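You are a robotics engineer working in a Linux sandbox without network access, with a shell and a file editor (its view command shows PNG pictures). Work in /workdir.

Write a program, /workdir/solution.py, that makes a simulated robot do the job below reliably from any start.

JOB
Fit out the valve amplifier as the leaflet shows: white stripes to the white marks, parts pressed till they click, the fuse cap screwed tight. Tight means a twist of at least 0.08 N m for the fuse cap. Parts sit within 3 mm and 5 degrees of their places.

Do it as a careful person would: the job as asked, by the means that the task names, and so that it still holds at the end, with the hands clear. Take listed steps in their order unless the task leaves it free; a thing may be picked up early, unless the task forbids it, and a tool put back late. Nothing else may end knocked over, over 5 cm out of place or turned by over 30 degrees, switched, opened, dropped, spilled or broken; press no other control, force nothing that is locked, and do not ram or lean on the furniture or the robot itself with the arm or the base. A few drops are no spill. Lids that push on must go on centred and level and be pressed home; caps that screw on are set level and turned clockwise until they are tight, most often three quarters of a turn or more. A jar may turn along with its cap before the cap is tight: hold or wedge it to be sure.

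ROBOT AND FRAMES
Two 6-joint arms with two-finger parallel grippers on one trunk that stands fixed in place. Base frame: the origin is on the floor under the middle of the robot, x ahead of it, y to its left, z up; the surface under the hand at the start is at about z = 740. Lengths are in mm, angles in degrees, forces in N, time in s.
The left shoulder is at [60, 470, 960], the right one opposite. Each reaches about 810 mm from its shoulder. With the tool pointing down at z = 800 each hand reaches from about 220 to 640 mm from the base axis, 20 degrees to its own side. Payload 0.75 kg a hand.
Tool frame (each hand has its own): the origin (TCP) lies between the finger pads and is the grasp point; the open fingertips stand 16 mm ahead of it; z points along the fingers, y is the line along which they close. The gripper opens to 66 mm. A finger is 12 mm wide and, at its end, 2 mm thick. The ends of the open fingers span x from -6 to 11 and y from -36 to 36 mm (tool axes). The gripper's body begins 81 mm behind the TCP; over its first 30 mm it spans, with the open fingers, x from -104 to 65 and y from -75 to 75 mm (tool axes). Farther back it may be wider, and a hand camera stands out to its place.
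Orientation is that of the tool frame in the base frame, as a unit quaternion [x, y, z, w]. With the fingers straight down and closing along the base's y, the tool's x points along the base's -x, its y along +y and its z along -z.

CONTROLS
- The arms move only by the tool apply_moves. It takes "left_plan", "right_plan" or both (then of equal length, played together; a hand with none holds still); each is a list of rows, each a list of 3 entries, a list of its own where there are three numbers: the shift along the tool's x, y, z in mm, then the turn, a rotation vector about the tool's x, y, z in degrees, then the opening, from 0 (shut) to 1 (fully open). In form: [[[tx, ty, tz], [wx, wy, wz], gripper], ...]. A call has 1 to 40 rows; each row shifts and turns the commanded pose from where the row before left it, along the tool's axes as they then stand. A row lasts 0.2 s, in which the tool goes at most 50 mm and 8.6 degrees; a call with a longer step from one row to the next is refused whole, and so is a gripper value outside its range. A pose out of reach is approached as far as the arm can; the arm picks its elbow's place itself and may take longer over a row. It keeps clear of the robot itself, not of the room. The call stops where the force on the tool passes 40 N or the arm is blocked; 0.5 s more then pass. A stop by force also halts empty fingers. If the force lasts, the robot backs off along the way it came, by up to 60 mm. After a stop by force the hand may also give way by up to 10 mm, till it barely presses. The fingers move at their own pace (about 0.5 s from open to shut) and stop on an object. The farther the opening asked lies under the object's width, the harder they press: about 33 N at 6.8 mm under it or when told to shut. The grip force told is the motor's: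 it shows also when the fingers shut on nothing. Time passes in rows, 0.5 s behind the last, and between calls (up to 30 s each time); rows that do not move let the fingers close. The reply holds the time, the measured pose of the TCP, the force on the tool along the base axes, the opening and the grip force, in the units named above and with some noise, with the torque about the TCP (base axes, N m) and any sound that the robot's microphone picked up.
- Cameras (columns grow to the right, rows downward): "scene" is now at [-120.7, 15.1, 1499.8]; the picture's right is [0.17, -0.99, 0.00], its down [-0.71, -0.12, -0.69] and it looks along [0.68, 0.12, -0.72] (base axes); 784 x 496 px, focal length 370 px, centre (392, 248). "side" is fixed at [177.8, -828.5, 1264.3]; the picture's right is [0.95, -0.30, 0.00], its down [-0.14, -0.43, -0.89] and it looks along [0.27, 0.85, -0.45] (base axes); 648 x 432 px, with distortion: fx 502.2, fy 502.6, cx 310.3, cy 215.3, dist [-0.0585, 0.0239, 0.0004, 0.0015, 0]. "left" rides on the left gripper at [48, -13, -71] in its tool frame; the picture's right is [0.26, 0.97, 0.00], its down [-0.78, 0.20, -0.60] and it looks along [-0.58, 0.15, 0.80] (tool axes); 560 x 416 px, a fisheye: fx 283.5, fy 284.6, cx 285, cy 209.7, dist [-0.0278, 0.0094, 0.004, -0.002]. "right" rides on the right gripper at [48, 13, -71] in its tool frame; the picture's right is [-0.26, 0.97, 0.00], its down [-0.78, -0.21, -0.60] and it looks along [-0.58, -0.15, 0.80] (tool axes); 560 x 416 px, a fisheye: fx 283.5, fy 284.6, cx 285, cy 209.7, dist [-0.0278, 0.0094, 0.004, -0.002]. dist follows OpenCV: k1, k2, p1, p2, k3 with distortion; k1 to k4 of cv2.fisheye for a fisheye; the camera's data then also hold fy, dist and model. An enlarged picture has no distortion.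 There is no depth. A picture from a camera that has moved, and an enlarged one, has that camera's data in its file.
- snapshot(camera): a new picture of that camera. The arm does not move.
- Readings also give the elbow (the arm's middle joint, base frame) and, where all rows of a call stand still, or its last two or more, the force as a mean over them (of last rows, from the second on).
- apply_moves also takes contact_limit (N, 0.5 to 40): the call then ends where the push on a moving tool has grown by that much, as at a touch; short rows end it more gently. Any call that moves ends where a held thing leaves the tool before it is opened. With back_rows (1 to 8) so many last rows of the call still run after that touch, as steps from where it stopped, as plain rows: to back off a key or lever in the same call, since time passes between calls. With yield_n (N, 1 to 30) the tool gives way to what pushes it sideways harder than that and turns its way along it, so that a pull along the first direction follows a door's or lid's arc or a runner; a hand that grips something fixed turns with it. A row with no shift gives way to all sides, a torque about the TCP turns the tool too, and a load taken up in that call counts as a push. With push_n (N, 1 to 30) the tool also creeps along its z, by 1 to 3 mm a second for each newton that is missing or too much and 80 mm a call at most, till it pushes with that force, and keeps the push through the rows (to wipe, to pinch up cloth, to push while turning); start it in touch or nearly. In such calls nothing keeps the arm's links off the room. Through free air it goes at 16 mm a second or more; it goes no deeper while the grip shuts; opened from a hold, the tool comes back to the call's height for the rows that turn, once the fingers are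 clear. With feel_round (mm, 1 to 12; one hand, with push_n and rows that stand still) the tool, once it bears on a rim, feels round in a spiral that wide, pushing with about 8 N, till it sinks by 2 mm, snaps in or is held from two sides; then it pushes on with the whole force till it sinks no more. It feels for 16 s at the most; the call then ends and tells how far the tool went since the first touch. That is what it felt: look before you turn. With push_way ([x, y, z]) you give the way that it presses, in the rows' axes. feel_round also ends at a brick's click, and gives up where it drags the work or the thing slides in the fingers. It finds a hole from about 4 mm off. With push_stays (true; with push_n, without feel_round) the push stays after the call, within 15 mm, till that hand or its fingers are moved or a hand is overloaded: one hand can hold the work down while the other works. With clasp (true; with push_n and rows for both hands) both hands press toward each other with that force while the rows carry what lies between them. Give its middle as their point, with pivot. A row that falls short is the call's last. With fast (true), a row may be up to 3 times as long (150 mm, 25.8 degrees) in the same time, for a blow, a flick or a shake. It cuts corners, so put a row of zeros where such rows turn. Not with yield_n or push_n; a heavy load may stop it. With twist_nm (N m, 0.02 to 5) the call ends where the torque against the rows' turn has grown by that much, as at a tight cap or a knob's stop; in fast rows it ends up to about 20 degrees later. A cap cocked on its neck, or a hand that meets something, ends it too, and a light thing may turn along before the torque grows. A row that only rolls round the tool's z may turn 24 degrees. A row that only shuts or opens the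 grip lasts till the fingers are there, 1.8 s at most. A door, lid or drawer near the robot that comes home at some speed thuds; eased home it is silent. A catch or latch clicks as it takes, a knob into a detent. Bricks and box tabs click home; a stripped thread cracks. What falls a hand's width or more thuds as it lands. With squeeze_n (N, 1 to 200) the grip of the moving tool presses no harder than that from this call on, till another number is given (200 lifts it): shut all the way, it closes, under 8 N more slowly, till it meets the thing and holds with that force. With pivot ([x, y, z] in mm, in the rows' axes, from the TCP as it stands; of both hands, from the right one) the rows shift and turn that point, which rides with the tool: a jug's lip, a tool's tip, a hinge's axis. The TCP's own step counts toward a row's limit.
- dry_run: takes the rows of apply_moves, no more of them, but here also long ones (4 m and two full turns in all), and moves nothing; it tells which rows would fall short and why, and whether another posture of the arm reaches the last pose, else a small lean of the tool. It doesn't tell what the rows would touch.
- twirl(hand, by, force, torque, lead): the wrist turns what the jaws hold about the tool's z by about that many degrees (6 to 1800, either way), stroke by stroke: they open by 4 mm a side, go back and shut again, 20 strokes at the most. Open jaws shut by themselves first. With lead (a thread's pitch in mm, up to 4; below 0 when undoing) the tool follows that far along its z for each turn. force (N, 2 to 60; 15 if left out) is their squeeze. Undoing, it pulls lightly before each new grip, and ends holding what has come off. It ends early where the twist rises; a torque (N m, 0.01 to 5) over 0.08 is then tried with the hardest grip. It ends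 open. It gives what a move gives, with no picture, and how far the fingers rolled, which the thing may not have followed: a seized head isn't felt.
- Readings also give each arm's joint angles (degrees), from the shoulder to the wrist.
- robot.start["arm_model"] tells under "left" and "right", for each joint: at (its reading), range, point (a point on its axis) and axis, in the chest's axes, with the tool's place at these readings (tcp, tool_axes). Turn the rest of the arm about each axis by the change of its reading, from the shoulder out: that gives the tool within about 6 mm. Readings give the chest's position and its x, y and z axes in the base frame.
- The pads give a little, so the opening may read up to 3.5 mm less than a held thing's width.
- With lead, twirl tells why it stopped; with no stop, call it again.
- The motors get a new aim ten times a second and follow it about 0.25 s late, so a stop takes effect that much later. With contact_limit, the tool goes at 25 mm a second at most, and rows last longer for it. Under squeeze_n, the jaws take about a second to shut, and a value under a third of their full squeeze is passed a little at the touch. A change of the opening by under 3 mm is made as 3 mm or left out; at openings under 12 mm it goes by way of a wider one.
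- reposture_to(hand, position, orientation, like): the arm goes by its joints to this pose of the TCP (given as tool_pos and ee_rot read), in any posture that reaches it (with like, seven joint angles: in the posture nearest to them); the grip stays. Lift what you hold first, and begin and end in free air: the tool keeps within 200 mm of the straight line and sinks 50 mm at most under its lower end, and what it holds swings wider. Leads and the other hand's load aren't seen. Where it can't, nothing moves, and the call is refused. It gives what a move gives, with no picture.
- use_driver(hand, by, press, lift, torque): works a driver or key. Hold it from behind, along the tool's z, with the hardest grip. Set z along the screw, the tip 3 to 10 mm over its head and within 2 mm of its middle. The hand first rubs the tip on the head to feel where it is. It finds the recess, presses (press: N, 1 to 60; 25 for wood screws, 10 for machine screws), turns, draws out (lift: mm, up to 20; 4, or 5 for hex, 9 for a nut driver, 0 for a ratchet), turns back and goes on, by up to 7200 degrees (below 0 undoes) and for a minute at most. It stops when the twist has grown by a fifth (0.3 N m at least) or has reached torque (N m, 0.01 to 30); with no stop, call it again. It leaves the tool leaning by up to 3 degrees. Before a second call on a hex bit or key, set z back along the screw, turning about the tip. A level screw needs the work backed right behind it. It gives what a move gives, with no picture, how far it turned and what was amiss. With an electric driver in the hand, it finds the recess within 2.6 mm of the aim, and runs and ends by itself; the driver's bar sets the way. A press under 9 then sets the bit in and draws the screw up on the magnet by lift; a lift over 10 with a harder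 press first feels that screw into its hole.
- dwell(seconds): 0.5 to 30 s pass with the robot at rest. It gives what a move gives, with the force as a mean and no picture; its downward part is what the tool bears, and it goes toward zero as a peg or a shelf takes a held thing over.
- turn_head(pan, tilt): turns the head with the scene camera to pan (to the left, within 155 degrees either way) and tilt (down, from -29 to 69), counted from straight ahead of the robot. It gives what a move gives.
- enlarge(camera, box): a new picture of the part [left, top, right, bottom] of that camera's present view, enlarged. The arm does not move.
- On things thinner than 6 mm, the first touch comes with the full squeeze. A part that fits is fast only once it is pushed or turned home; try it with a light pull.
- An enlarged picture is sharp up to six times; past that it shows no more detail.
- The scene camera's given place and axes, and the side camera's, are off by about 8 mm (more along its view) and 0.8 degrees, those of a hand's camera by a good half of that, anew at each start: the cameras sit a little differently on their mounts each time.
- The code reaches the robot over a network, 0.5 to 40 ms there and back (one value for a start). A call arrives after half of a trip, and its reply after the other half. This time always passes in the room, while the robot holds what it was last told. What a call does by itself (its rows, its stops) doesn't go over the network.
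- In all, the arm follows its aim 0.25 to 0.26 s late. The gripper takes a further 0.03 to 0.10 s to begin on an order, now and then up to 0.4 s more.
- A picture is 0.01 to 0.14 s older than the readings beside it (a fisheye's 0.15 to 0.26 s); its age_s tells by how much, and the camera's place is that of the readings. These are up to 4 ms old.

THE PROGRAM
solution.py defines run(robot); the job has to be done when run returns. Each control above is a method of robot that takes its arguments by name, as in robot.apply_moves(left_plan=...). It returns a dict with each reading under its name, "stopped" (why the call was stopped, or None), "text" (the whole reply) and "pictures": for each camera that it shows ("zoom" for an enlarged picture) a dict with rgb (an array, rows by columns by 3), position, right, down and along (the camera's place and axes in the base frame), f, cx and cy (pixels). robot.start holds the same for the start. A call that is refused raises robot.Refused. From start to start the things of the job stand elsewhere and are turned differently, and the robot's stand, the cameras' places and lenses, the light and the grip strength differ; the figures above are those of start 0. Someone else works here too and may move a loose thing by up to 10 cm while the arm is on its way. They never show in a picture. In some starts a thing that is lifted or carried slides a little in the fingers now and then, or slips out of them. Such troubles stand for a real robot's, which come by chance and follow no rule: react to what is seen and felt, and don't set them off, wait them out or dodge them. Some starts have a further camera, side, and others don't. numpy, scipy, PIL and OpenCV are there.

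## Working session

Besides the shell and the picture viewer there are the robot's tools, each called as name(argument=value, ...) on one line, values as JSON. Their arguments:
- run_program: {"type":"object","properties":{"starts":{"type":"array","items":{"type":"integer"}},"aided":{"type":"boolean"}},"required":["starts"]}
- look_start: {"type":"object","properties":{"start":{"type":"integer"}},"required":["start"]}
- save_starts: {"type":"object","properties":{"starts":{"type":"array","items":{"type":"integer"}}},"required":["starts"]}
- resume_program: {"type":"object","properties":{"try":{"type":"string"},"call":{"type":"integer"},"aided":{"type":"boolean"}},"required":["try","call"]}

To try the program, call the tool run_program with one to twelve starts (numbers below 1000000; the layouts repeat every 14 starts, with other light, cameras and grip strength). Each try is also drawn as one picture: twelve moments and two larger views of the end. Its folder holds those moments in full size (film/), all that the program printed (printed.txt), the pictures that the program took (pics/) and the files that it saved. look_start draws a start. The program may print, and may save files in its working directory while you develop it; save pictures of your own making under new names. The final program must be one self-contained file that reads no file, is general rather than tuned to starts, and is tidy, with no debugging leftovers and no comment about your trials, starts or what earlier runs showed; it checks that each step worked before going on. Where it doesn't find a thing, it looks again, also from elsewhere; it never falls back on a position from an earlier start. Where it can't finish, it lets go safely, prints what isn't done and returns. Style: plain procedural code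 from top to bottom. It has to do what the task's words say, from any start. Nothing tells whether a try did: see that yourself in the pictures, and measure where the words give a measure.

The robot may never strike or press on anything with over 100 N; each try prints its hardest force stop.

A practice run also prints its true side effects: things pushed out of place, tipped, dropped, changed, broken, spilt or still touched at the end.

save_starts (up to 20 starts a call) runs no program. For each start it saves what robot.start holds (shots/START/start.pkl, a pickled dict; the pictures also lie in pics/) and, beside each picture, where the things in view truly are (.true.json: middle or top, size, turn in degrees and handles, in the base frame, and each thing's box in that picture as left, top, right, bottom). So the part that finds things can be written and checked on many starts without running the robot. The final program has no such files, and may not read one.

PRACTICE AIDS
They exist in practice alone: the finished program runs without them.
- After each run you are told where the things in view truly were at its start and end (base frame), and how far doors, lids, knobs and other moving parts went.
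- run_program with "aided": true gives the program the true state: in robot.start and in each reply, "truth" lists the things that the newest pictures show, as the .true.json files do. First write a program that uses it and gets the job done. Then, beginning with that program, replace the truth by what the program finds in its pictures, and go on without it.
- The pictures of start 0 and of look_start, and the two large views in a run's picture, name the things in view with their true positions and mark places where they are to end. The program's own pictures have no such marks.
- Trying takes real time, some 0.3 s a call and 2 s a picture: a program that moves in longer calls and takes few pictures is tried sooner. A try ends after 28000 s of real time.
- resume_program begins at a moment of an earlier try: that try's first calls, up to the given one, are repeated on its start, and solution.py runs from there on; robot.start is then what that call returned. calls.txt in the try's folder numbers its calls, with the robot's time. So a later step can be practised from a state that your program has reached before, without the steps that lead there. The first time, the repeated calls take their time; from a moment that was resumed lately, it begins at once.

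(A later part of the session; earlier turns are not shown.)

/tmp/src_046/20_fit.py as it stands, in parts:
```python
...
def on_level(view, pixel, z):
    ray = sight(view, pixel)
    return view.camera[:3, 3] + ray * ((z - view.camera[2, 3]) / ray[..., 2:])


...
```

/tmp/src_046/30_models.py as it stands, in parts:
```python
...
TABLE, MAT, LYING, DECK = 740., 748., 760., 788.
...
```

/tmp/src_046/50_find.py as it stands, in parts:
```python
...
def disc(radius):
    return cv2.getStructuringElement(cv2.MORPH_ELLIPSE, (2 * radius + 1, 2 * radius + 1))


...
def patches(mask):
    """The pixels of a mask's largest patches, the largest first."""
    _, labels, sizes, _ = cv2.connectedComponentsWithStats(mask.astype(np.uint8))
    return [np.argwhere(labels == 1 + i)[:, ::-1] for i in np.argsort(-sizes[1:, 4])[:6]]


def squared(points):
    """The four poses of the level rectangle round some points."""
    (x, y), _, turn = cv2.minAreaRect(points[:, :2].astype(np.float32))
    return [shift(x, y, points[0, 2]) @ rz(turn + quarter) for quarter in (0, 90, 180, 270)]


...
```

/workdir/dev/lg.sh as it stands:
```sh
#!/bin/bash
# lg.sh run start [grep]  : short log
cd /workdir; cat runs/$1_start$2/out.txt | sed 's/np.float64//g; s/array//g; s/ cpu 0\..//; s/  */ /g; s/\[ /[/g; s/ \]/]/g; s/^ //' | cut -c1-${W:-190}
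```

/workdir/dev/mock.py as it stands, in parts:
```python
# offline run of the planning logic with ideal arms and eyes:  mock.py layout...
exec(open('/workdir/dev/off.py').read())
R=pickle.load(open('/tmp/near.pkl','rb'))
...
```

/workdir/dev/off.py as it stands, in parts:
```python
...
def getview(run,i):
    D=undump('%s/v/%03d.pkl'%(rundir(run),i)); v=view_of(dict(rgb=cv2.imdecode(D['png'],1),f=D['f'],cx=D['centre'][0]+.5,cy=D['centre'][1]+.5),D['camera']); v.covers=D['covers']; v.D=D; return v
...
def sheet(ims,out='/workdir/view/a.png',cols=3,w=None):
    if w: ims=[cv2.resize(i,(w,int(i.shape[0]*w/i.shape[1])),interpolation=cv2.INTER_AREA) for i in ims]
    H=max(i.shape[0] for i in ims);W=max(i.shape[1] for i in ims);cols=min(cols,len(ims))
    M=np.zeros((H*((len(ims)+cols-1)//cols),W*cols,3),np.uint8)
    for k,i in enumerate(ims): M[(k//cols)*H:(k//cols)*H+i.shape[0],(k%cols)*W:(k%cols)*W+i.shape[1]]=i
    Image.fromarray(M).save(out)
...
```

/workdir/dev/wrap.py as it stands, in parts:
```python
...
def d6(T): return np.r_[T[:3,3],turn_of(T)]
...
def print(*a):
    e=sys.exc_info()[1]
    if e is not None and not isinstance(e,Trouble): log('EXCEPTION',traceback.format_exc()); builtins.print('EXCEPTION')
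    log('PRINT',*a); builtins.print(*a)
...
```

run_program(starts=[320,321,322,323,324,325,326,327,328,329])

```text
start 320: the program ran to its end; ended at 1653 s after 966 calls; force stops 0; side effects: none; picture: runs/047_start320/film.png
truly, at the start (base frame, mm): amplifier chassis middle [545.0, 50.0, 789.0], turned -89.0 degrees; fuse middle [570.0, -176.0, 764.0], turned -90.0 degrees; transformer cover middle [574.0, -362.0, 776.0], turned -87.0 degrees; large valve middle [523.0, 281.0, 768.0], turned -152.0 degrees; large valve middle [707.0, 364.0, 768.0], turned 81.0 degrees; brown-based valve middle [602.0, 344.0, 763.0], turned -166.0 degrees; small valve middle [566.0, 336.0, 758.0], turned -133.0 degrees; small valve middle [643.0, 223.0, 750.0], turned -88.0 degrees; valve screen middle [450.0, 496.0, 765.0], turned -104.0 degrees; valve screen middle [448.0, 445.0, 765.0], turned 48.0 degrees; capacitor middle [623.0, -191.0, 763.0], turned 117.0 degrees; capacitor middle [703.0, -195.0, 763.0], turned 152.0 degrees; grey knob middle [311.0, -122.0, 749.0], turned 67.0 degrees; black knob middle [451.0, -289.0, 757.0], turned -94.0 degrees; grey knob middle [460.0, -371.0, 757.0], turned 129.0 degrees; fuse cap middle [624.0, -300.0, 760.0], turned -14.0 degrees
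truly, at the end (base frame, mm): amplifier chassis middle [343.0, 52.0, 789.0], turned -90.0 degrees; fuse middle [404.0, -66.0, 804.0], turned 178.0 degrees; transformer cover middle [395.0, 156.0, 816.0], turned 90.0 degrees; large valve middle [332.0, 92.0, 848.0], turned -91.0 degrees; large valve middle [331.0, 12.0, 848.0], turned -90.0 degrees; brown-based valve middle [404.0, 81.0, 838.0], turned -90.0 degrees; small valve middle [325.0, -53.0, 824.0], turned -91.0 degrees; small valve middle [326.0, 157.0, 824.0], turned -90.0 degrees; valve screen middle [325.0, -53.0, 826.0], turned -76.0 degrees; valve screen middle [326.0, 157.0, 826.0], turned 104.0 degrees; capacitor middle [405.0, 26.0, 818.0], turned 133.0 degrees; capacitor middle [405.0, -22.0, 818.0], turned -164.0 degrees; grey knob middle [273.0, -23.0, 800.0], turned -91.0 degrees; black knob middle [273.0, 52.0, 800.0], turned -91.0 degrees; grey knob middle [274.0, 127.0, 800.0], turned -91.0 degrees; fuse cap middle [404.0, -67.0, 813.0], turned -69.0 degrees
Trouble: the small valve does not go into its seat.
The amplifier is fitted out.

start 321: the program ran to its end; ended at 1462 s after 861 calls; force stops 0; side effects: none; picture: runs/047_start321/film.png
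truly, at the start (base frame, mm): amplifier chassis middle [541.0, 63.0, 789.0], turned 169.0 degrees; fuse middle [567.0, -198.0, 764.0], turned -92.0 degrees; transformer cover middle [559.0, -380.0, 776.0], turned -87.0 degrees; large valve middle [535.0, 383.0, 767.0], turned -5.0 degrees; large valve middle [579.0, 512.0, 768.0], turned 64.0 degrees; brown-based valve middle [588.0, 392.0, 762.0], turned -145.0 degrees; small valve middle [686.0, 171.0, 750.0], turned -89.0 degrees; small valve middle [731.0, 294.0, 750.0], turned -178.0 degrees; valve screen middle [460.0, 408.0, 766.0], turned -40.0 degrees; valve screen middle [349.0, 424.0, 758.0], turned -51.0 degrees; capacitor middle [611.0, -176.0, 763.0], turned -46.0 degrees; capacitor middle [598.0, -251.0, 763.0], turned -107.0 degrees; grey knob middle [367.0, -223.0, 749.0], turned -87.0 degrees; black knob middle [459.0, -329.0, 757.0], turned 129.0 degrees; grey knob middle [348.0, -330.0, 749.0], turned 166.0 degrees; fuse cap middle [544.0, -266.0, 760.0], turned 131.0 degrees
truly, at the end (base frame, mm): amplifier chassis middle [398.0, 26.0, 789.0], turned 179.0 degrees; fuse middle [280.0, -34.0, 804.0], turned 147.0 degrees; transformer cover middle [501.0, -28.0, 816.0], turned -1.0 degrees; large valve middle [358.0, 39.0, 848.0], turned 179.0 degrees; large valve middle [438.0, 38.0, 848.0], turned 179.0 degrees; brown-based valve middle [427.0, -34.0, 838.0], turned 179.0 degrees; small valve middle [503.0, 43.0, 824.0], turned 179.0 degrees; small valve middle [293.0, 46.0, 824.0], turned 180.0 degrees; valve screen middle [293.0, 46.0, 826.0], turned 45.0 degrees; valve screen middle [503.0, 43.0, 826.0], turned 124.0 degrees; capacitor middle [325.0, -35.0, 818.0], turned 160.0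 degrees; capacitor middle [372.0, -36.0, 818.0], turned -138.0 degrees; grey knob middle [474.0, 95.0, 800.0], turned 179.0 degrees; black knob middle [399.0, 96.0, 800.0], turned 180.0 degrees; grey knob middle [324.0, 97.0, 800.0], turned 178.0 degrees; fuse cap middle [279.0, -34.0, 813.0], turned -80.0 degrees
The amplifier is fitted out.

start 322: the program ran to its end; ended at 1396 s after 806 calls; force stops 0; side effects: none; picture: runs/047_start322/film.png
truly, at the start (base frame, mm): amplifier chassis middle [620.0, 65.0, 789.0], turned 91.0 degrees; fuse middle [555.0, -180.0, 764.0], turned -90.0 degrees; transformer cover middle [598.0, -350.0, 776.0], turned 171.0 degrees; large valve middle [577.0, 293.0, 767.0], turned 38.0 degrees; large valve middle [684.0, 298.0, 767.0], turned -158.0 degrees; brown-based valve middle [708.0, 477.0, 765.0], turned 171.0 degrees; small valve middle [571.0, 358.0, 758.0], turned -146.0 degrees; small valve middle [594.0, 449.0, 758.0], turned -35.0 degrees; valve screen middle [468.0, 372.0, 766.0], turned -107.0 degrees; valve screen middle [319.0, 301.0, 758.0], turned -102.0 degrees; capacitor middle [523.0, -269.0, 763.0], turned -98.0 degrees; capacitor middle [571.0, -231.0, 763.0], turned -79.0 degrees; grey knob middle [311.0, -138.0, 749.0], turned -17.0 degrees; black knob middle [318.0, -238.0, 749.0], turned 93.0 degrees; grey knob middle [436.0, -377.0, 757.0], turned -26.0 degrees; fuse cap middle [654.0, -225.0, 760.0], turned -150.0 degrees
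truly, at the end (base frame, mm): amplifier chassis middle [350.0, 49.0, 789.0], turned 91.0 degrees; fuse middle [287.0, 167.0, 804.0], turned 33.0 degrees; transformer cover middle [299.0, -55.0, 816.0], turned 90.0 degrees; large valve middle [362.0, 10.0, 848.0], turned 91.0 degrees; large valve middle [362.0, 90.0, 848.0], turned 91.0 degrees; brown-based valve middle [290.0, 19.0, 838.0], turned 91.0 degrees; small valve middle [369.0, -55.0, 824.0], turned 90.0 degrees; small valve middle [367.0, 155.0, 824.0], turned 90.0 degrees; valve screen middle [369.0, -55.0, 826.0], turned 105.0 degrees; valve screen middle [367.0, 155.0, 826.0], turned 147.0 degrees; capacitor middle [288.0, 121.0, 819.0], turned -78.0 degrees; capacitor middle [288.0, 74.0, 818.0], turned -78.0 degrees; grey knob middle [419.0, 125.0, 800.0], turned 91.0 degrees; black knob middle [420.0, 50.0, 800.0], turned 91.0 degrees; grey knob middle [421.0, -25.0, 800.0], turned 92.0 degrees; fuse cap middle [287.0, 167.0, 813.0], turned -58.0 degrees
Trouble: the grasp on the grey knob missed.
The amplifier is fitted out.

start 323: the program ran to its end; ended at 1782 s after 1091 calls; force stops 1, the hardest at 40 N; side effects: none; picture: runs/047_start323/film.png
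truly, at the start (base frame, mm): amplifier chassis middle [602.0, 58.0, 789.0], turned -95.0 degrees; fuse middle [558.0, -207.0, 764.0], turned -91.0 degrees; transformer cover middle [554.0, -362.0, 776.0], turned -91.0 degrees; large valve middle [628.0, 436.0, 767.0], turned -137.0 degrees; large valve middle [532.0, 294.0, 767.0], turned -9.0 degrees; brown-based valve middle [787.0, 455.0, 755.0], turned 177.0 degrees; small valve middle [759.0, 403.0, 750.0], turned -116.0 degrees; small valve middle [557.0, 374.0, 758.0], turned -11.0 degrees; valve screen middle [446.0, 413.0, 766.0], turned 100.0 degrees; valve screen middle [331.0, 275.0, 758.0], turned 68.0 degrees; capacitor middle [602.0, -184.0, 763.0], turned -39.0 degrees; capacitor middle [676.0, -284.0, 763.0], turned -106.0 degrees; grey knob middle [426.0, -109.0, 749.0], turned -131.0 degrees; black knob middle [508.0, -283.0, 757.0], turned 77.0 degrees; grey knob middle [471.0, -338.0, 757.0], turned 39.0 degrees; fuse cap middle [645.0, -382.0, 760.0], turned -104.0 degrees
truly, at the end (base frame, mm): amplifier chassis middle [346.0, 25.0, 789.0], turned -90.0 degrees; fuse middle [408.0, -94.0, 804.0], turned 179.0 degrees; transformer cover middle [398.0, 129.0, 816.0], turned 90.0 degrees; large valve middle [334.0, -15.0, 848.0], turned -91.0 degrees; large valve middle [334.0, 65.0, 848.0], turned -90.0 degrees; brown-based valve middle [406.0, 55.0, 838.0], turned -91.0 degrees; small valve middle [328.0, -80.0, 824.0], turned -90.0 degrees; small valve middle [328.0, 130.0, 824.0], turned -90.0 degrees; valve screen middle [328.0, -80.0, 826.0], turned -32.0 degrees; valve screen middle [328.0, 130.0, 826.0], turned -134.0 degrees; capacitor middle [408.0, 0.0, 818.0], turned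 -139.0 degrees; capacitor middle [408.0, -47.0, 819.0], turned -171.0 degrees; grey knob middle [276.0, -50.0, 800.0], turned -91.0 degrees; black knob middle [276.0, 25.0, 800.0], turned -90.0 degrees; grey knob middle [276.0, 100.0, 800.0], turned -91.0 degrees; fuse cap middle [408.0, -93.0, 813.0], turned -145.0 degrees
Trouble: the grasp on the transformer cover missed.
Trouble: a move was stopped (stopped in row 4 (left hand): the force on the tool passed its limit at 40 N (the readings are from after the stop); the commanded pose is now the measured one).
Trouble: a move was stopped (stopped in row 28 (left hand): the arm was blocked (hand on something outside); the commanded pose is now the measured one).
Trouble: the brown-based valve does not go into its seat.
The amplifier is fitted out.

start 324: the program ran to its end; ended at 1421 s after 845 calls; force stops 0; side effects: none; picture: runs/047_start324/film.png
truly, at the start (base frame, mm): amplifier chassis middle [524.0, 44.0, 789.0], turned -168.0 degrees; fuse middle [555.0, -180.0, 764.0], turned -90.0 degrees; transformer cover middle [609.0, -327.0, 776.0], turned -83.0 degrees; large valve middle [568.0, 254.0, 768.0], turned -27.0 degrees; large valve middle [647.0, 421.0, 767.0], turned -114.0 degrees; brown-based valve middle [713.0, 403.0, 765.0], turned 122.0 degrees; small valve middle [685.0, 319.0, 758.0], turned 158.0 degrees; small valve middle [543.0, 397.0, 758.0], turned -172.0 degrees; valve screen middle [367.0, 306.0, 758.0], turned -165.0 degrees; valve screen middle [456.0, 365.0, 766.0], turned -80.0 degrees; capacitor middle [680.0, -209.0, 763.0], turned -175.0 degrees; capacitor middle [633.0, -242.0, 763.0], turned 124.0 degrees; grey knob middle [422.0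, -145.0, 757.0], turned 15.0 degrees; black knob middle [496.0, -254.0, 757.0], turned -153.0 degrees; grey knob middle [281.0, -265.0, 749.0], turned 11.0 degrees; fuse cap middle [520.0, -337.0, 760.0], turned 5.0 degrees
truly, at the end (base frame, mm): amplifier chassis middle [396.0, 26.0, 789.0], turned 179.0 degrees; fuse middle [277.0, -35.0, 804.0], turned -150.0 degrees; transformer cover middle [499.0, -27.0, 816.0], turned -1.0 degrees; large valve middle [436.0, 38.0, 848.0], turned 179.0 degrees; large valve middle [356.0, 38.0, 848.0], turned 180.0 degrees; brown-based valve middle [425.0, -34.0, 838.0], turned 180.0 degrees; small valve middle [291.0, 45.0, 824.0], turned 180.0 degrees; small valve middle [501.0, 43.0, 824.0], turned 179.0 degrees; valve screen middle [291.0, 45.0, 826.0], turned 75.0 degrees; valve screen middle [501.0, 43.0, 826.0], turned 62.0 degrees; capacitor middle [322.0, -35.0, 818.0], turned -98.0 degrees; capacitor middle [370.0, -36.0, 818.0], turned 104.0 degrees; grey knob middle [321.0, 97.0, 800.0], turned 179.0 degrees; black knob middle [396.0, 96.0, 800.0], turned 179.0 degrees; grey knob middle [471.0, 95.0, 800.0], turned 179.0 degrees; fuse cap middle [277.0, -35.0, 813.0], turned 168.0 degrees
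Trouble: the grasp on the grey knob missed.
The amplifier is fitted out.

start 325: the program ran to its end; ended at 1537 s after 772 calls; force stops 0; side effects: amp rectifier is still touched; picture: runs/047_start325/film.png
truly, at the start (base frame, mm): amplifier chassis middle [557.0, 57.0, 789.0], turned -91.0 degrees; fuse middle [557.0, -193.0, 764.0], turned -88.0 degrees; transformer cover middle [562.0, -348.0, 776.0], turned -88.0 degrees; large valve middle [555.0, 368.0, 767.0], turned -55.0 degrees; large valve middle [615.0, 282.0, 768.0], turned 19.0 degrees; brown-based valve middle [644.0, 452.0, 796.0], turned 150.0 degrees; small valve middle [694.0, 221.0, 756.0], turned -133.0 degrees; small valve middle [537.0, 223.0, 750.0], turned -85.0 degrees; valve screen middle [429.0, 380.0, 765.0], turned -146.0 degrees; valve screen middle [441.0, 442.0, 766.0], turned 52.0 degrees; capacitor middle [688.0, -226.0, 763.0], turned 88.0 degrees; capacitor middle [650.0, -168.0, 763.0], turned -128.0 degrees; grey knob middle [492.0, -164.0, 757.0], turned -149.0 degrees; black knob middle [303.0, -303.0, 749.0], turned 89.0 degrees; grey knob middle [465.0, -388.0, 757.0], turned -145.0 degrees; fuse cap middle [624.0, -338.0, 760.0], turned -180.0 degrees
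truly, at the end (base frame, mm): amplifier chassis middle [343.0, 35.0, 789.0], turned -90.0 degrees; fuse middle [405.0, -84.0, 804.0], turned 177.0 degrees; transformer cover middle [395.0, 139.0, 816.0], turned 89.0 degrees; large valve middle [554.0, 368.0, 767.0], turned -55.0 degrees; large valve middle [615.0, 283.0, 768.0], turned 24.0 degrees; brown-based valve middle [144.0, 226.0, 847.0], turned -47.0 degrees; small valve middle [325.0, -70.0, 824.0], turned -89.0 degrees; small valve middle [325.0, 140.0, 824.0], turned -91.0 degrees; valve screen middle [429.0, 380.0, 765.0], turned -146.0 degrees; valve screen middle [440.0, 442.0, 766.0], turned 52.0 degrees; capacitor middle [405.0, 9.0, 818.0], turned -109.0 degrees; capacitor middle [405.0, -38.0, 818.0], turned -70.0 degrees; grey knob middle [492.0, -164.0, 757.0], turned -149.0 degrees; black knob middle [303.0, -303.0, 749.0], turned 89.0 degrees; grey knob middle [465.0, -388.0, 757.0], turned -145.0 degrees; fuse cap middle [405.0, -83.0, 813.0], turned 98.0 degrees
Trouble: the brown-based valve is not where it was.
Trouble: the brown-based valve is not where it was.
Trouble: the brown-based valve is not where it was.
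Trouble: the brown-based valve is not to be seen.
Trouble: the brown-based valve is not where it was.
Trouble: the brown-based valve is not to be seen.
Trouble: the brown-based valve is not to be seen.
Trouble: the brown-based valve is not where it was.
Trouble: the brown-based valve is not to be seen.
Trouble: the brown-based valve is not where it was.
Giving up: a step failed again and again.
Not done: the brown-based valve is not fitted; the screen is not fitted; the screen is not fitted; the large valve is not fitted; the large valve is not fitted; the black knob is not fitted; the grey knob is not fitted; the grey knob is not fitted.

start 326: the program ran to its end; ended at 18 s after 20 calls; force stops 0; side effects: none; picture: runs/047_start326/film.png
truly, at the start (base frame, mm): amplifier chassis middle [576.0, 23.0, 789.0], turned 175.0 degrees; fuse middle [555.0, -180.0, 764.0], turned -90.0 degrees; transformer cover middle [553.0, -358.0, 776.0], turned -111.0 degrees; large valve middle [528.0, 251.0, 768.0], turned -61.0 degrees; large valve middle [709.0, 436.0, 767.0], turned -4.0 degrees; brown-based valve middle [579.0, 148.0, 755.0], turned -113.0 degrees; small valve middle [602.0, 383.0, 758.0], turned 31.0 degrees; small valve middle [584.0, 459.0, 758.0], turned 29.0 degrees; valve screen middle [453.0, 452.0, 766.0], turned 2.0 degrees; valve screen middle [467.0, 320.0, 786.0], turned -89.0 degrees; capacitor middle [656.0, -195.0, 763.0], turned -131.0 degrees; capacitor middle [700.0, -320.0, 763.0], turned -179.0 degrees; grey knob middle [428.0, -182.0, 757.0], turned 54.0 degrees; black knob middle [469.0, -292.0, 757.0], turned 149.0 degrees; grey knob middle [314.0, -237.0, 749.0], turned 107.0 degrees; fuse cap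 middle [627.0, -335.0, 760.0], turned 68.0 degrees
truly, at the end (base frame, mm): amplifier chassis middle [576.0, 23.0, 789.0], turned 175.0 degrees; fuse middle [555.0, -180.0, 764.0], turned -90.0 degrees; transformer cover middle [553.0, -358.0, 776.0], turned -111.0 degrees; large valve middle [528.0, 251.0, 768.0], turned -61.0 degrees; large valve middle [709.0, 436.0, 767.0], turned -4.0 degrees; brown-based valve middle [579.0, 148.0, 755.0], turned -113.0 degrees; small valve middle [602.0, 383.0, 758.0], turned 31.0 degrees; small valve middle [584.0, 459.0, 758.0], turned 29.0 degrees; valve screen middle [453.0, 452.0, 766.0], turned 2.0 degrees; valve screen middle [467.0, 320.0, 786.0], turned -89.0 degrees; capacitor middle [656.0, -195.0, 763.0], turned -131.0 degrees; capacitor middle [700.0, -320.0, 763.0], turned -179.0 degrees; grey knob middle [428.0, -182.0, 757.0], turned 54.0 degrees; black knob middle [469.0, -292.0, 757.0], turned 149.0 degrees; grey knob middle [314.0, -237.0, 749.0], turned 107.0 degrees; fuse cap middle [627.0, -335.0, 760.0], turned 68.0 degrees
Trouble: the chassis is not in view.
Trouble: the chassis is not in view.
Trouble: the chassis is not in view.
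Giving up: the chassis and its trays are not to be seen.
EXCEPTION
Trouble: 'Record' object has no attribute 'heights'.
EXCEPTION
Trouble: 'Record' object has no attribute 'heights'.
EXCEPTION
Trouble: 'Record' object has no attribute 'heights'.
Not done: the transformer cover is not fitted; the fuse is not fitted; the fuse cap is not fitted; the fuse cap is not screwed tight; the capacitor is not fitted; the capacitor is not fitted; the small valve is not fitted; the small valve is not fitted; the brown-based valve is not fitted; the screen is not fitted; the screen is not fitted; the large valve is not fitted; the large valve is not fitted; the black knob is not fitted; the grey knob is not fitted; the grey knob is not fitted.

start 327: the program ran to its end; ended at 1432 s after 815 calls; force stops 0; side effects: none; picture: runs/047_start327/film.png
truly, at the start (base frame, mm): amplifier chassis middle [535.0, 50.0, 789.0], turned -153.0 degrees; fuse middle [555.0, -180.0, 764.0], turned -90.0 degrees; transformer cover middle [555.0, -335.0, 776.0], turned -90.0 degrees; large valve middle [589.0, 402.0, 767.0], turned 37.0 degrees; large valve middle [700.0, 305.0, 767.0], turned -163.0 degrees; brown-based valve middle [646.0, 433.0, 762.0], turned -98.0 degrees; small valve middle [543.0, 295.0, 758.0], turned -110.0 degrees; small valve middle [770.0, 436.0, 750.0], turned 142.0 degrees; valve screen middle [336.0, 280.0, 758.0], turned 42.0 degrees; valve screen middle [454.0, 387.0, 766.0], turned -65.0 degrees; capacitor middle [605.0, -231.0, 763.0], turned -144.0 degrees; capacitor middle [665.0, -381.0, 763.0], turned 155.0 degrees; grey knob middle [377.0, -173.0, 749.0], turned 120.0 degrees; black knob middle [480.0, -291.0, 757.0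], turned -37.0 degrees; grey knob middle [483.0, -358.0, 757.0], turned -125.0 degrees; fuse cap middle [612.0, -166.0, 760.0], turned -44.0 degrees
truly, at the end (base frame, mm): amplifier chassis middle [415.0, 25.0, 789.0], turned -168.0 degrees; fuse middle [311.0, -60.0, 804.0], turned 102.0 degrees; transformer cover middle [528.0, -5.0, 816.0], turned 12.0 degrees; large valve middle [451.0, 44.0, 848.0], turned -168.0 degrees; large valve middle [373.0, 28.0, 848.0], turned -169.0 degrees; brown-based valve middle [456.0, -28.0, 838.0], turned -168.0 degrees; small valve middle [514.0, 64.0, 824.0], turned -168.0 degrees; small valve middle [308.0, 21.0, 824.0], turned -169.0 degrees; valve screen middle [308.0, 21.0, 826.0], turned 131.0 degrees; valve screen middle [514.0, 64.0, 826.0], turned -33.0 degrees; capacitor middle [403.0, -41.0, 818.0], turned 178.0 degrees; capacitor middle [355.0, -51.0, 818.0], turned -96.0 degrees; grey knob middle [327.0, 78.0, 800.0], turned -168.0 degrees; black knob middle [400.0, 93.0, 800.0], turned -169.0 degrees; grey knob middle [474.0, 108.0, 800.0], turned -169.0 degrees; fuse cap middle [312.0, -60.0, 813.0], turned 147.0 degrees
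The amplifier is fitted out.

start 328: the program ran to its end; ended at 1350 s after 785 calls; force stops 0; side effects: none; picture: runs/047_start328/film.png
truly, at the start (base frame, mm): amplifier chassis middle [550.0, 60.0, 789.0], turned -90.0 degrees; fuse middle [567.0, -171.0, 764.0], turned -89.0 degrees; transformer cover middle [572.0, -292.0, 776.0], turned -137.0 degrees; large valve middle [528.0, 446.0, 767.0], turned 42.0 degrees; large valve middle [685.0, 267.0, 768.0], turned -179.0 degrees; brown-based valve middle [675.0, 366.0, 762.0], turned 143.0 degrees; small valve middle [557.0, 252.0, 762.0], turned -140.0 degrees; small valve middle [624.0, 416.0, 758.0], turned 175.0 degrees; valve screen middle [452.0, 365.0, 766.0], turned 39.0 degrees; valve screen middle [353.0, 465.0, 758.0], turned 80.0 degrees; capacitor middle [691.0, -312.0, 763.0], turned 147.0 degrees; capacitor middle [677.0, -208.0, 763.0], turned 73.0 degrees; grey knob middle [334.0, -69.0, 749.0], turned 38.0 degrees; black knob middle [376.0, -345.0, 749.0], turned -81.0 degrees; grey knob middle [457.0, -345.0, 757.0], turned 164.0 degrees; fuse cap middle [616.0, -165.0, 760.0], turned 57.0 degrees
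truly, at the end (base frame, mm): amplifier chassis middle [341.0, 54.0, 789.0], turned -90.0 degrees; fuse middle [403.0, -65.0, 804.0], turned -178.0 degrees; transformer cover middle [394.0, 158.0, 816.0], turned 89.0 degrees; large valve middle [329.0, 94.0, 848.0], turned -91.0 degrees; large valve middle [329.0, 14.0, 848.0], turned -90.0 degrees; brown-based valve middle [401.0, 84.0, 838.0], turned -90.0 degrees; small valve middle [323.0, -51.0, 824.0], turned -89.0 degrees; small valve middle [323.0, 159.0, 824.0], turned -89.0 degrees; valve screen middle [323.0, -51.0, 826.0], turned -150.0 degrees; valve screen middle [323.0, 159.0, 826.0], turned 150.0 degrees; capacitor middle [403.0, -19.0, 818.0], turned -29.0 degrees; capacitor middle [403.0, 29.0, 818.0], turned 109.0 degrees; grey knob middle [271.0, -21.0, 800.0], turned -90.0 degrees; black knob middle [271.0, 54.0, 800.0], turned -90.0 degrees; grey knob middle [271.0, 129.0, 800.0], turned -91.0 degrees; fuse cap middle [403.0, -64.0, 813.0], turned -37.0 degrees
The amplifier is fitted out.

start 329: the program ran to its end; ended at 1457 s after 828 calls; force stops 0; side effects: none; picture: runs/047_start329/film.png
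truly, at the start (base frame, mm): amplifier chassis middle [547.0, 84.0, 789.0], turned 178.0 degrees; fuse middle [531.0, -199.0, 764.0], turned -81.0 degrees; transformer cover middle [641.0, -214.0, 776.0], turned -150.0 degrees; large valve middle [520.0, 263.0, 771.0], turned 140.0 degrees; large valve middle [613.0, 469.0, 767.0], turned 141.0 degrees; brown-based valve middle [713.0, 437.0, 766.0], turned -84.0 degrees; small valve middle [669.0, 331.0, 758.0], turned -144.0 degrees; small valve middle [568.0, 340.0, 758.0], turned 83.0 degrees; valve screen middle [485.0, 374.0, 766.0], turned -17.0 degrees; valve screen middle [319.0, 233.0, 758.0], turned -95.0 degrees; capacitor middle [687.0, -307.0, 763.0], turned 123.0 degrees; capacitor middle [642.0, -367.0, 763.0], turned 98.0 degrees; grey knob middle [392.0, -83.0, 749.0], turned 66.0 degrees; black knob middle [469.0, -307.0, 757.0], turned 124.0 degrees; grey knob middle [462.0, -411.0, 757.0], turned -35.0 degrees; fuse cap middle [549.0, -356.0, 760.0], turned -154.0 degrees
truly, at the end (base frame, mm): amplifier chassis middle [395.0, 30.0, 789.0], turned -179.0 degrees; fuse middle [279.0, -34.0, 804.0], turned 99.0 degrees; transformer cover middle [500.0, -20.0, 816.0], turned 0.0 degrees; large valve middle [435.0, 43.0, 848.0], turned -178.0 degrees; large valve middle [355.0, 41.0, 848.0], turned -179.0 degrees; brown-based valve middle [426.0, -29.0, 838.0], turned -178.0 degrees; small valve middle [290.0, 46.0, 824.0], turned -179.0 degrees; small valve middle [500.0, 50.0, 824.0], turned -179.0 degrees; valve screen middle [290.0, 46.0, 826.0], turned -163.0 degrees; valve screen middle [500.0, 50.0, 826.0], turned 120.0 degrees; capacitor middle [323.0, -33.0, 818.0], turned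 -42.0 degrees; capacitor middle [371.0, -32.0, 818.0], turned 0.0 degrees; grey knob middle [469.0, 102.0, 800.0], turned -180.0 degrees; black knob middle [394.0, 100.0, 800.0], turned 180.0 degrees; grey knob middle [319.0, 99.0, 800.0], turned -179.0 degrees; fuse cap middle [278.0, -34.0, 813.0], turned 29.0 degrees
The amplifier is fitted out.
```

```bash
cd /workdir; python dev/sum.py 047; W=200 sh dev/lg.sh 047 326 | cut -c1-220 | head -70; sed -n '1,/^def survey/p' src/65_start.py
```

```text
047_start320 1652.8 #966 END cpu 309.36 | 3capac-+ 6small------------+ 7brown++
  6small #539 the small valve does not go into its seat @seat_part.pass_rim
  7brown #649 press_on_top []  cpu 0.5
047_start321 1462.3 #861 END cpu 188.68 | 0trans+++ 13grey --+
  6small #387 roll_aside [] [12.  -0.1  0. ] cpu 16.0
047_start322 1395.7 #806 END cpu 173.48 | 
  14grey  #767 the grasp on the grey knob missed @take.pick_up
047_start323 1781.6 #1091 END cpu 291.66 | 7brown------------+
  0trans #133 the grasp on the transformer cover missed @take.pick_up
  0trans #160 a move was stopped (stopped in row 4 (left hand): the force on the tool passed its limit at 40 N (the readings are from after
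  5small #412 a move was stopped (stopped in row 28 (left hand): the arm was blocked (hand on something outside); the commanded pose is now
  7brown #737 the brown-based valve does not go into its seat @seat_part.pass_rim
047_start324 1420.9 #845 END cpu 180.77 | 0trans++--+
  13grey  #749 the grasp on the grey knob missed @take.pick_up
047_start325 1536.8 #772 END cpu 404.49 | 
  7brown #447 the brown-based valve is not where it was @look_closely.look_closely
  7brown #480 search []  cpu 13.7
  7brown #485 the brown-based valve is not where it was @look_closely.look_closely
  7brown #518 search []  cpu 12.5
  7brown #523 the brown-based valve is not where it was @look_closely.look_closely
  7brown #556 the brown-based valve is not to be seen @loose.search
  7brown #589 search []  cpu 9.8
  7brown #594 the brown-based valve is not where it was @look_closely.look_closely
  7brown #627 the brown-based valve is not to be seen @loose.search
  7brown #660 the brown-based valve is not to be seen @loose.search
  7brown #693 search []  cpu 14.0
  7brown #698 the brown-based valve is not where it was @look_closely.look_closely
  7brown #731 the brown-based valve is not to be seen @loose.search
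  7brown #764 search []  cpu 14.0
047_start326 18.5 #20 END cpu 5.60 | 
   #7 the chassis is not in view @calibrate.find_chassis
   #10 the chassis is not in view @calibrate.find_chassis
   #13 the chassis is not in view @calibrate.find_chassis
   #14 the chassis and its trays are not to be seen @run.get_bearings
   #16 EXCEPTION Traceback (most recent call last):
   #18 EXCEPTION Traceback (most recent call last):
   #20 EXCEPTION Traceback (most recent call last):
047_start327 1431.8 #815 END cpu 196.82 | 0trans+-+
  6small #374 roll_aside [] [-18.1  15.7  -0. ] cpu 15.4
047_start328 1349.6 #785 END cpu 165.44 | 
  8scree #554 press_on_top []  cpu 0.5
047_start329 1457.0 #828 END cpu 187.05 | 0trans+-+ 1fuse++
6.0 #7 fit v2 scene find_chassis score 0.19 sup 104 moved [5.9 12.8 -0. 0. -0. -2.6]
6.0 #7 fit v2 scene find_chassis score 0.14 sup 87 moved [9.3 -11.2 -0. -0. -0. -1.9]
6.0 #7 fit v2 scene find_chassis score 0.17 sup 106 moved [7. 2.5 0. 0. 0. -0.]
6.0 #7 fit v2 scene find_chassis score 0.18 sup 113 moved [-12.1 8.3 -0. -0. -0. 0.4]
6.0 #7 TROUBLE the chassis is not in view in ['run', 'run', 'run', 'get_bearings', 'calibrate', 'find_chassis']
6.0 #7 PRINT Trouble: the chassis is not in view.
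8.9 #10 fit v4 scene find_chassis score 0.19 sup 104 moved [5.8 12.7 0. -0. -0. -2.5]
8.9 #10 fit v4 scene find_chassis score 0.13 sup 81 moved [7.3 -10.9 -0. -0. -0. -1.7]
8.9 #10 fit v4 scene find_chassis score 0.18 sup 110 moved [4.4 2.4 0. 0. 0. -0.5]
8.9 #10 fit v4 scene find_chassis score 0.19 sup 114 moved [-12.3 7.8 0. 0. 0. 0.5]
8.9 #10 TROUBLE the chassis is not in view in ['run', 'run', 'run', 'get_bearings', 'calibrate', 'find_chassis']
8.9 #10 PRINT Trouble: the chassis is not in view.
11.5 #13 fit v6 scene find_chassis score 0.19 sup 104 moved [5.6 12.6 0. -0. 0. -2.4]
11.5 #13 fit v6 scene find_chassis score 0.16 sup 95 moved [11. -20.9 -0. -0. 0. -2.2]
11.5 #13 fit v6 scene find_chassis score 0.17 sup 104 moved [1.7 0.6 0. -0. -0. 0.5]
11.5 #13 fit v6 scene find_chassis score 0.19 sup 114 moved [-12.2 7.6 0. 0. 0. 0.6]
11.5 #13 TROUBLE the chassis is not in view in ['run', 'run', 'run', 'get_bearings', 'calibrate', 'find_chassis']
11.5 #13 PRINT Trouble: the chassis is not in view.
14.0 #14 TROUBLE the chassis and its trays are not to be seen in ['_run_code', '<module>', 'run', 'run', 'run', 'get_bearings']
14.0 #14 PRINT Giving up: the chassis and its trays are not to be seen.
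15.5 #16 EXCEPTION Traceback (most recent call last):
File "solution.py", line 2711, in run
clear_hands()
~~~~~~~~~~~^^
File "solution.py", line 2672, in clear_hands
if clearance(arm_points(hand, joints(hand), arm.width, arm.load)[None])[0] < 12:
~~~~~~~~~^^^^^^^^^^^^^^^^^^^^^^^^^^^^^^^^^^^^^^^^^^^^^^^^^^^^^^^^^^^
File "solution.py", line 1326, in clearance
room = np.minimum((z - world.heights[0].ravel()[cells]).min(-1), 0)
^^^^^^^^^^^^^
AttributeError: 'Record' object has no attribute 'heights'

15.5 #16 PRINT Trouble: 'Record' object has no attribute 'heights'.
17.0 #18 EXCEPTION Traceback (most recent call last):
File "solution.py", line 2711, in run
clear_hands()
~~~~~~~~~~~^^
File "solution.py", line 2672, in clear_hands
if clearance(arm_points(hand, joints(hand), arm.width, arm.load)[None])[0] < 12:
~~~~~~~~~^^^^^^^^^^^^^^^^^^^^^^^^^^^^^^^^^^^^^^^^^^^^^^^^^^^^^^^^^^^
File "solution.py", line 1326, in clearance
room = np.minimum((z - world.heights[0].ravel()[cells]).min(-1), 0)
^^^^^^^^^^^^^
AttributeError: 'Record' object has no attribute 'heights'

17.0 #18 PRINT Trouble: 'Record' object has no attribute 'heights'.
18.5 #20 EXCEPTION Traceback (most recent call last):
File "solution.py", line 2711, in run
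clear_hands()
~~~~~~~~~~~^^
File "solution.py", line 2672, in clear_hands
if clearance(arm_points(hand, joints(hand), arm.width, arm.load)[None])[0] < 12:
~~~~~~~~~^^^^^^^^^^^^^^^^^^^^^^^^^^^^^^^^^^^^^^^^^^^^^^^^^^^^^^^^^^^
File "solution.py", line 1326, in clearance
room = np.minimum((z - world.heights[0].ravel()[cells]).min(-1), 0)
^^^^^^^^^^^^^
AttributeError: 'Record' object has no attribute 'heights'

18.5 #20 PRINT Trouble: 'Record' object has no attribute 'heights'.
18.5 #20 PRINT Not done: the transformer cover is not fitted; the fuse is not fitted; the fuse cap is not fitted; the fuse cap is not screwed tight; the capacitor is not fitted; the capacitor is not f
18.5 #20 END cpu 5.60


# ---------------------------------------------------------------------------------------------
# Getting the lie of the land
# ---------------------------------------------------------------------------------------------
FOOTPRINT = np.array([(x, y, 0) for x in (-152, 152) for y in (-100, 100)], float)


def begin(robot):
    state.robot, state.heard, state.lenses = robot, "", robot.start["pictures"]
    world.fitted, world.loose, world.measured, world.refuted, world.trays = [], [], [], [], []
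    for hand in HANDS:
        arms[hand] = Record(offsets=np.zeros(7), mount=MOUNT[hand], trim=np.zeros((2, 6)), opening=OPENING, load=None)
    note(robot.start)
    for hand in HANDS:
        reset_aim(hand)
    follow({hand: paced(hand, [joints(hand), HOME[hand]]) for hand in HANDS})
    note(robot.turn_head(pan=2, tilt=47))
    state.head = told_pose(robot.snapshot(camera="scene")["pictures"]["scene"])


def way_to_go(T, goal):
    return norm(carry(goal, FOOTPRINT) - carry(T, FOOTPRINT), axis=1).max()


def chassis_view(camera, T, points=FOOTPRINT * 1.15):
    view = look(camera, carry(T, points))
    view.covers += placed(T, bodies(world.fitted))
    return view


def find_chassis():
    """Find the chassis anywhere on the table with the scene camera."""
    view = look("scene", np.array([(x, y, DECK) for x in (230, 760) for y in (-170, 280)]))
    r, g, b = view.rgb.transpose(2, 0, 1)
    red = ((r > 1.7 * g) & (r > 1.7 * b) & (r > 60) & (g < 1.35 * b + 8)).astype(np.uint8)
    red = cv2.morphologyEx(cv2.morphologyEx(red, cv2.MORPH_OPEN, disc(1)), cv2.MORPH_CLOSE, disc(4))
    guesses = [shift(15) @ T for patch in patches(red)[:1] for T in squared(on_level(view, patch, DECK))]
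    if not guesses:
        raise Trouble("the chassis is not in view")
    view, found = look("scene", ball(guesses[0][:3, 3], 210)[[0, 1, 3, 4]]), []
    for T in guesses:
        view.covers = view.robot + placed(T, bodies(world.fitted))
        found.append(fit([view], chassis_outline, T, freedom(T, (10, 10, 0), (0, 0, 2)), 4, 2))
    best = max(found, key=lambda f: f.support)
    if best.score < 0.3:
        raise Trouble("the chassis is not in view")
    world.chassis = best.pose
    return view


def check_chassis():
    """Look where the chassis is now; tell by how much it has moved."""
    before = world.chassis
    found = fit([chassis_view("scene", before)], chassis_outline, before, freedom(before, (6, 6, 0), (0, 0, 2)), 4)
    world.chassis = found.pose
    if found.score < 0.4:
        park(*HANDS)
        find_chassis()
    return way_to_go(before, world.chassis)


def aimed(hand, point, tilt, roll, side):
    """The tool's pose at a point, leaning away from the shoulder."""
    return shift(*point) @ rz(heading(point - SHOULDER[hand])) @ ry(-tilt) @ rx(side) @ DOWN @ rz(roll)


def calibrate():
    """Find the joints' offsets and the cameras' places and colour casts from views of the fingers and the chassis."""
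    state.gains, greys = dict.fromkeys(("scene", *HANDS), 1), {}
    first = camera_sighting(find_chassis(), chassis_outline, world.chassis, 8, 0.7, 4)
    state.first_chassis, state.sightings, state.calibration = world.chassis, [], np.zeros(29)
    for hand in HANDS:
        for opening in (30, OPENING):
            edges = finger_edges(grip(hand, opening))
            view = look(hand, carry(tool(hand), [(10, -48, 16), (10, 48, 16), (-20, 0, -20), (22, 0, 16)]))
            view.covers = []
            state.sightings.append((hand, None, camera_sighting(view, lambda eye: edges, tool(hand), 4.5, 0.4, 8)))
            solve_calibration()
        for tilt, roll, side, far in ((25, 0, 0, 170), (25, 130, 0, 190), (50, 20, 25, 190), (15, -130, 0, 190),
                                      (40, -30, -30, 150)):
            T = aimed(hand, world.chassis[:3, 3] - [30, SIDE[hand] * 30, 0], tilt, roll, side) @ shift(-25, 0, -far)
            inward = unit(SHOULDER[hand] - T[:3, 3]) * [1, 1, 0]
            postures = posture(hand, np.array([shift(*inward * d) @ T for d in range(0, 300, 10)]))
            for q in postures[postures[:, 4] > 10][:1]:
                follow({hand: paced(hand, [joints(hand), q])}, 2)
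                view = chassis_view(hand, world.chassis)
                seen = camera_sighting(view, chassis_outline, world.chassis, 8, 2.5, 6)
                if seen.score > 0.45:
                    state.sightings.append((hand, arms[hand].motors, seen))
                    greys.setdefault(hand, []).append(table_colour(view, view.camera @ inv(seen.camera)))
                misfits = solve_calibration()
        follow({hand: paced(hand, [joints(hand), HOME[hand]])})
    view = chassis_view("scene", world.chassis)
    seen = camera_sighting(view, chassis_outline, world.chassis, 8, 0.7, 4)
    if seen.score < 0.4 or way_to_go(inv(first.camera), inv(seen.camera)) > 5 or len(misfits) < 11:
        raise Trouble("the chassis did not stay in view")
    state.head, greys["scene"] = world.chassis @ seen.camera, [table_colour(view, view.camera @ inv(seen.camera))]
    state.gains = {camera: TABLE_GREY / np.median(colours_seen, 0) for camera, colours_seen in greys.items()}


def wanted_kinds():
    kinds = [job.kind for job in JOBS if job not in world.fitted]
    for arm in arms.values():
        if arm.load:
            kinds.remove(arm.load.kind)
    return kinds


def survey():
```

```bash
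cd /workdir; W=190 sh dev/lg.sh 047 325 | awk '/JOB 7/,/#470/' | grep -v "chassis_fit" | cut -c1-200 | head -60
```

```text
771.4 #413 ======== JOB 7 brown-based valve
771.4 #413 CHECKPOINT job 7
771.4 #413 make_room [] 
779.7 #416 look_closely v114 brown-based valve standing 68/47s moved [3. -3. -2.] 2
786.6 #420 close_on ['left', (28.8), 0] (True, 24.6)
788.5 #421 pick_up [] ('brown-based valve', 'left', 'z31 t-70 turn50', 'cost 7.6', False, ([650.8, 452.1, 762.4]), 'q', ([-13.6, 47.1, 92.9, 105.8, 52.2, -138.7]))
788.5 #422 fit v115 left load_seen score 0.75 sup 67 moved [-2.6 1.6 1. -0.3 1.2 -0.]
788.5 #422 lies_as_it_did ['left'] (True, (0.75), 'z29 t-71 turn50')
793.2 #424 fit v116 scene show score 0.70 sup 63 moved [-2. 4.3 0.7 0.1 -0. -0.]
793.2 #424 stripe_turn [] (104.5, 0, [(0.0, 0), (0.0, 0), (0.0, 0)])
799.3 #426 fit v117 scene show score 0.61 sup 57 moved [-5. 1.1 1.1 -0.4 0.1 0.]
799.3 #426 stripe_turn [] (148.1, 1, [(0.0, 0), (0.0, 0), (0.0, 0), (0.26, 148)])
799.3 #426 find_stripe ['left', 1] None
799.3 #426 plan_handover ['left'] None
799.3 #427 TEXT apply_moves None left hand out of reach, approached as far as the arm can: row 14 (row 14: the arm would meet the robot's body; short by 4.0 mm and 2.0 degrees)
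804.2 #429 TEXT apply_moves None left hand out of reach, approached as far as the arm can: row 2 (row 2: the arm would meet the robot's body; short by 5.0 mm and 2.0 degrees)
814.5 #432 TEXT apply_moves None left hand out of reach, approached as far as the arm can: row 20 (row 20: the arm would meet the robot's body; short by 5.0 mm and 1.0 degrees)
825.4 #442 survey 12s 8 of 8 black k/s81(306,-300) large v/l64(598,394) large v/l59(642,251) screen/l86(456,355) screen/l68(474,422) grey kn/s82(494,-161) grey kn/s81(468,-385) brown-b/l33(2
825.4 #442 set_down ['left'] [244.7 230.3 755.7] cpu 14.7
825.4 #442 make_room [] 
853.7 #447 look_down ['left', 160, 240] True
853.7 #447 TROUBLE the brown-based valve is not where it was in ['fit_part', 'take', 'pick_up', 'look_closely', 'look_closely']
853.7 #447 look_closely v126 brown-based valve lying 22/6l 22/6l moved [0. 0. 0.] 0
853.7 #447 PRINT Trouble: the brown-based valve is not where it was.
858.5 #451 fit v127 scene check_chassis score 0.92 sup 494 moved [0. -0. -0. -0. 0. -0.]
858.5 #451 check_chassis [] ((0.1), ([346.4, 37.8, 788. , 0. , 0. , -90.]))
858.5 #457 survey 11s 7 of 8 black k/s81(306,-300) large v/l62(594,392) large v/l58(643,251) screen/l87(456,355) screen/l68(474,422) grey kn/s82(494,-161) grey kn/s81(468,-385)
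858.5 #457 ======== JOB 7 brown-based valve
858.5 #457 CHECKPOINT job 7
876.7 #459 look_down ['left', 170, 250] True
876.7 #459 survey 2s 0 of 1 
882.0 #461 look_down ['left', 170, 250] True
882.0 #461 survey 1s 0 of 1 
885.3 #463 look_down ['left', 170, 250] True
885.3 #463 survey 1s 0 of 1 
888.7 #465 look_down ['left', 170, 250] True
888.7 #465 survey 0s 0 of 1 
891.0 #467 look_down ['left', 170, 250] True
891.0 #467 survey 0s 0 of 1 
900.0 #470 look_down ['right', 170, 250] True
943.6 #495 ======== JOB 7 brown-based valve
943.6 #495 CHECKPOINT job 7
961.5 #497 look_down ['left', 170, 250] True
961.5 #497 survey 1s 0 of 1 
965.8 #499 look_down ['left', 170, 250] True
965.8 #499 survey 1s 0 of 1 
969.1 #501 look_down ['left', 170, 250] True
969.1 #501 survey 0s 0 of 1 
971.9 #503 look_down ['left', 170, 250] True
971.9 #503 survey 0s 0 of 1 
974.2 #505 look_down ['left', 170, 250] True
974.2 #505 survey 0s 0 of 1 
983.2 #508 look_down ['right', 170, 250] True
983.2 #508 survey 0s 0 of 1 
985.8 #510 look_down ['right', 170, 250] True
985.8 #510 survey 3s 0 of 1 
991.5 #512 look_down ['right', 170, 250] True
991.5 #512 survey 0s 0 of 1 
994.0 #514 look_down ['right', 170, 250] True
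994.0 #514 survey 1s 0 of 1 
```

View /workdir/runs/047_start326/film.png

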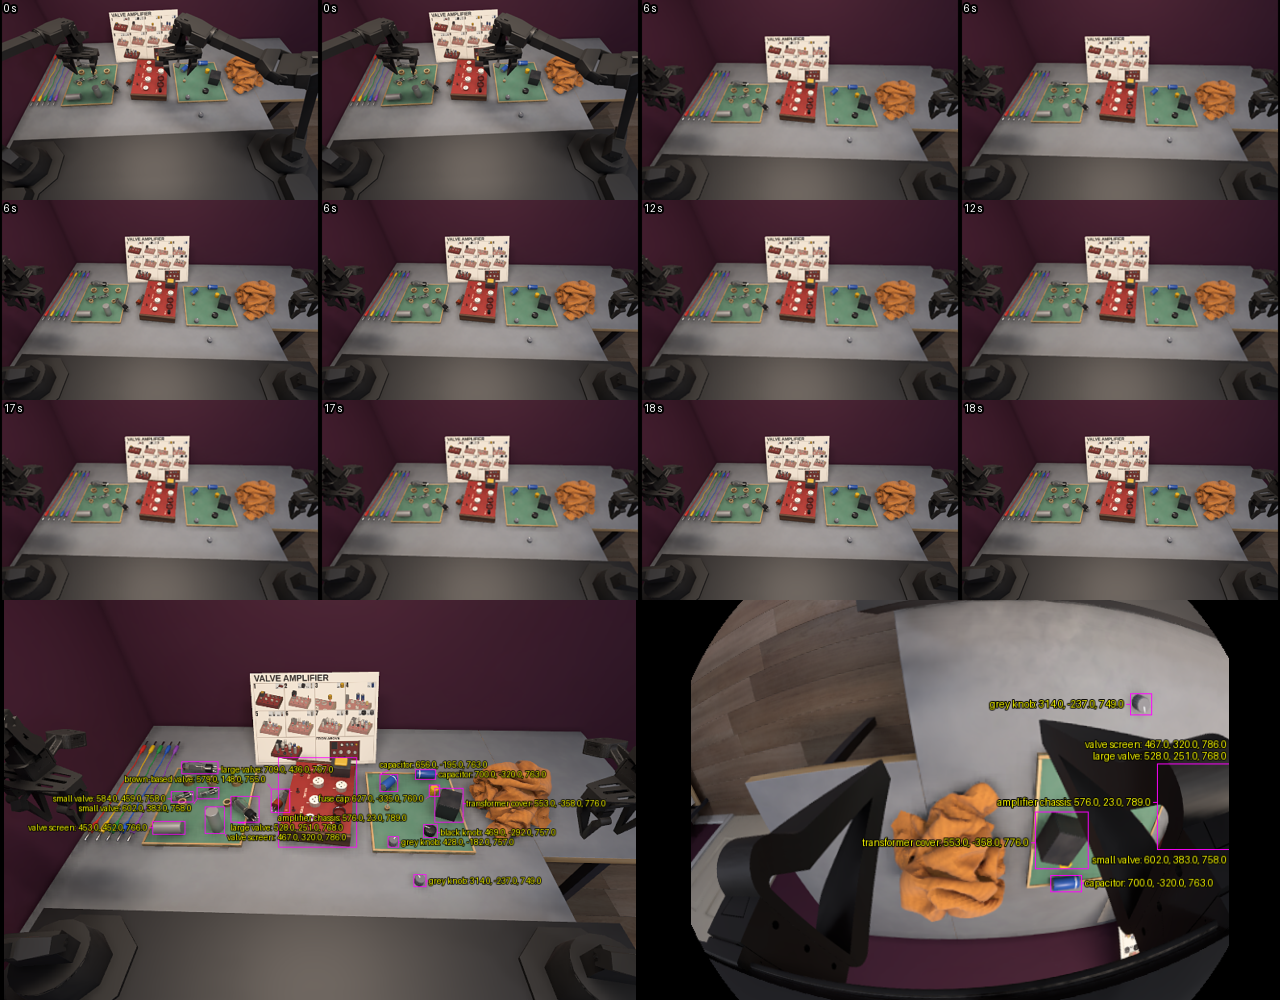

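```bash
cd /workdir; export OMP_NUM_THREADS=1 OPENBLAS_NUM_THREADS=1; cat > /tmp/t4.py <<'E'
exec(open('/workdir/dev/off.py').read())
view=getview('047:326',1)
r, g, b = view.rgb.transpose(2, 0, 1)
red = ((r > 1.7 * g) & (r > 1.7 * b) & (r > 60) & (g < 1.35 * b + 8)).astype(np.uint8)
red2 = cv2.morphologyEx(cv2.morphologyEx(red, cv2.MORPH_OPEN, disc(1)), cv2.MORPH_CLOSE, disc(4))
for T in squared(on_level(view,patches(red2)[0],DECK)): print(d6(T))
im=np.clip(view.raw,0,255).astype(np.uint8)
sheet([im,np.dstack([red2*255]*3)],'/workdir/view/b.png',cols=2)
E
python /tmp/t4.py
```

```text
[594.9  65.4 788.    0.    0.   85. ]
[594.9  65.4 788.    0.    0.  175. ]
[594.9  65.4 788.   -0.   -0.  -95. ]
[594.9  65.4 788.    0.    0.   -5. ]
```

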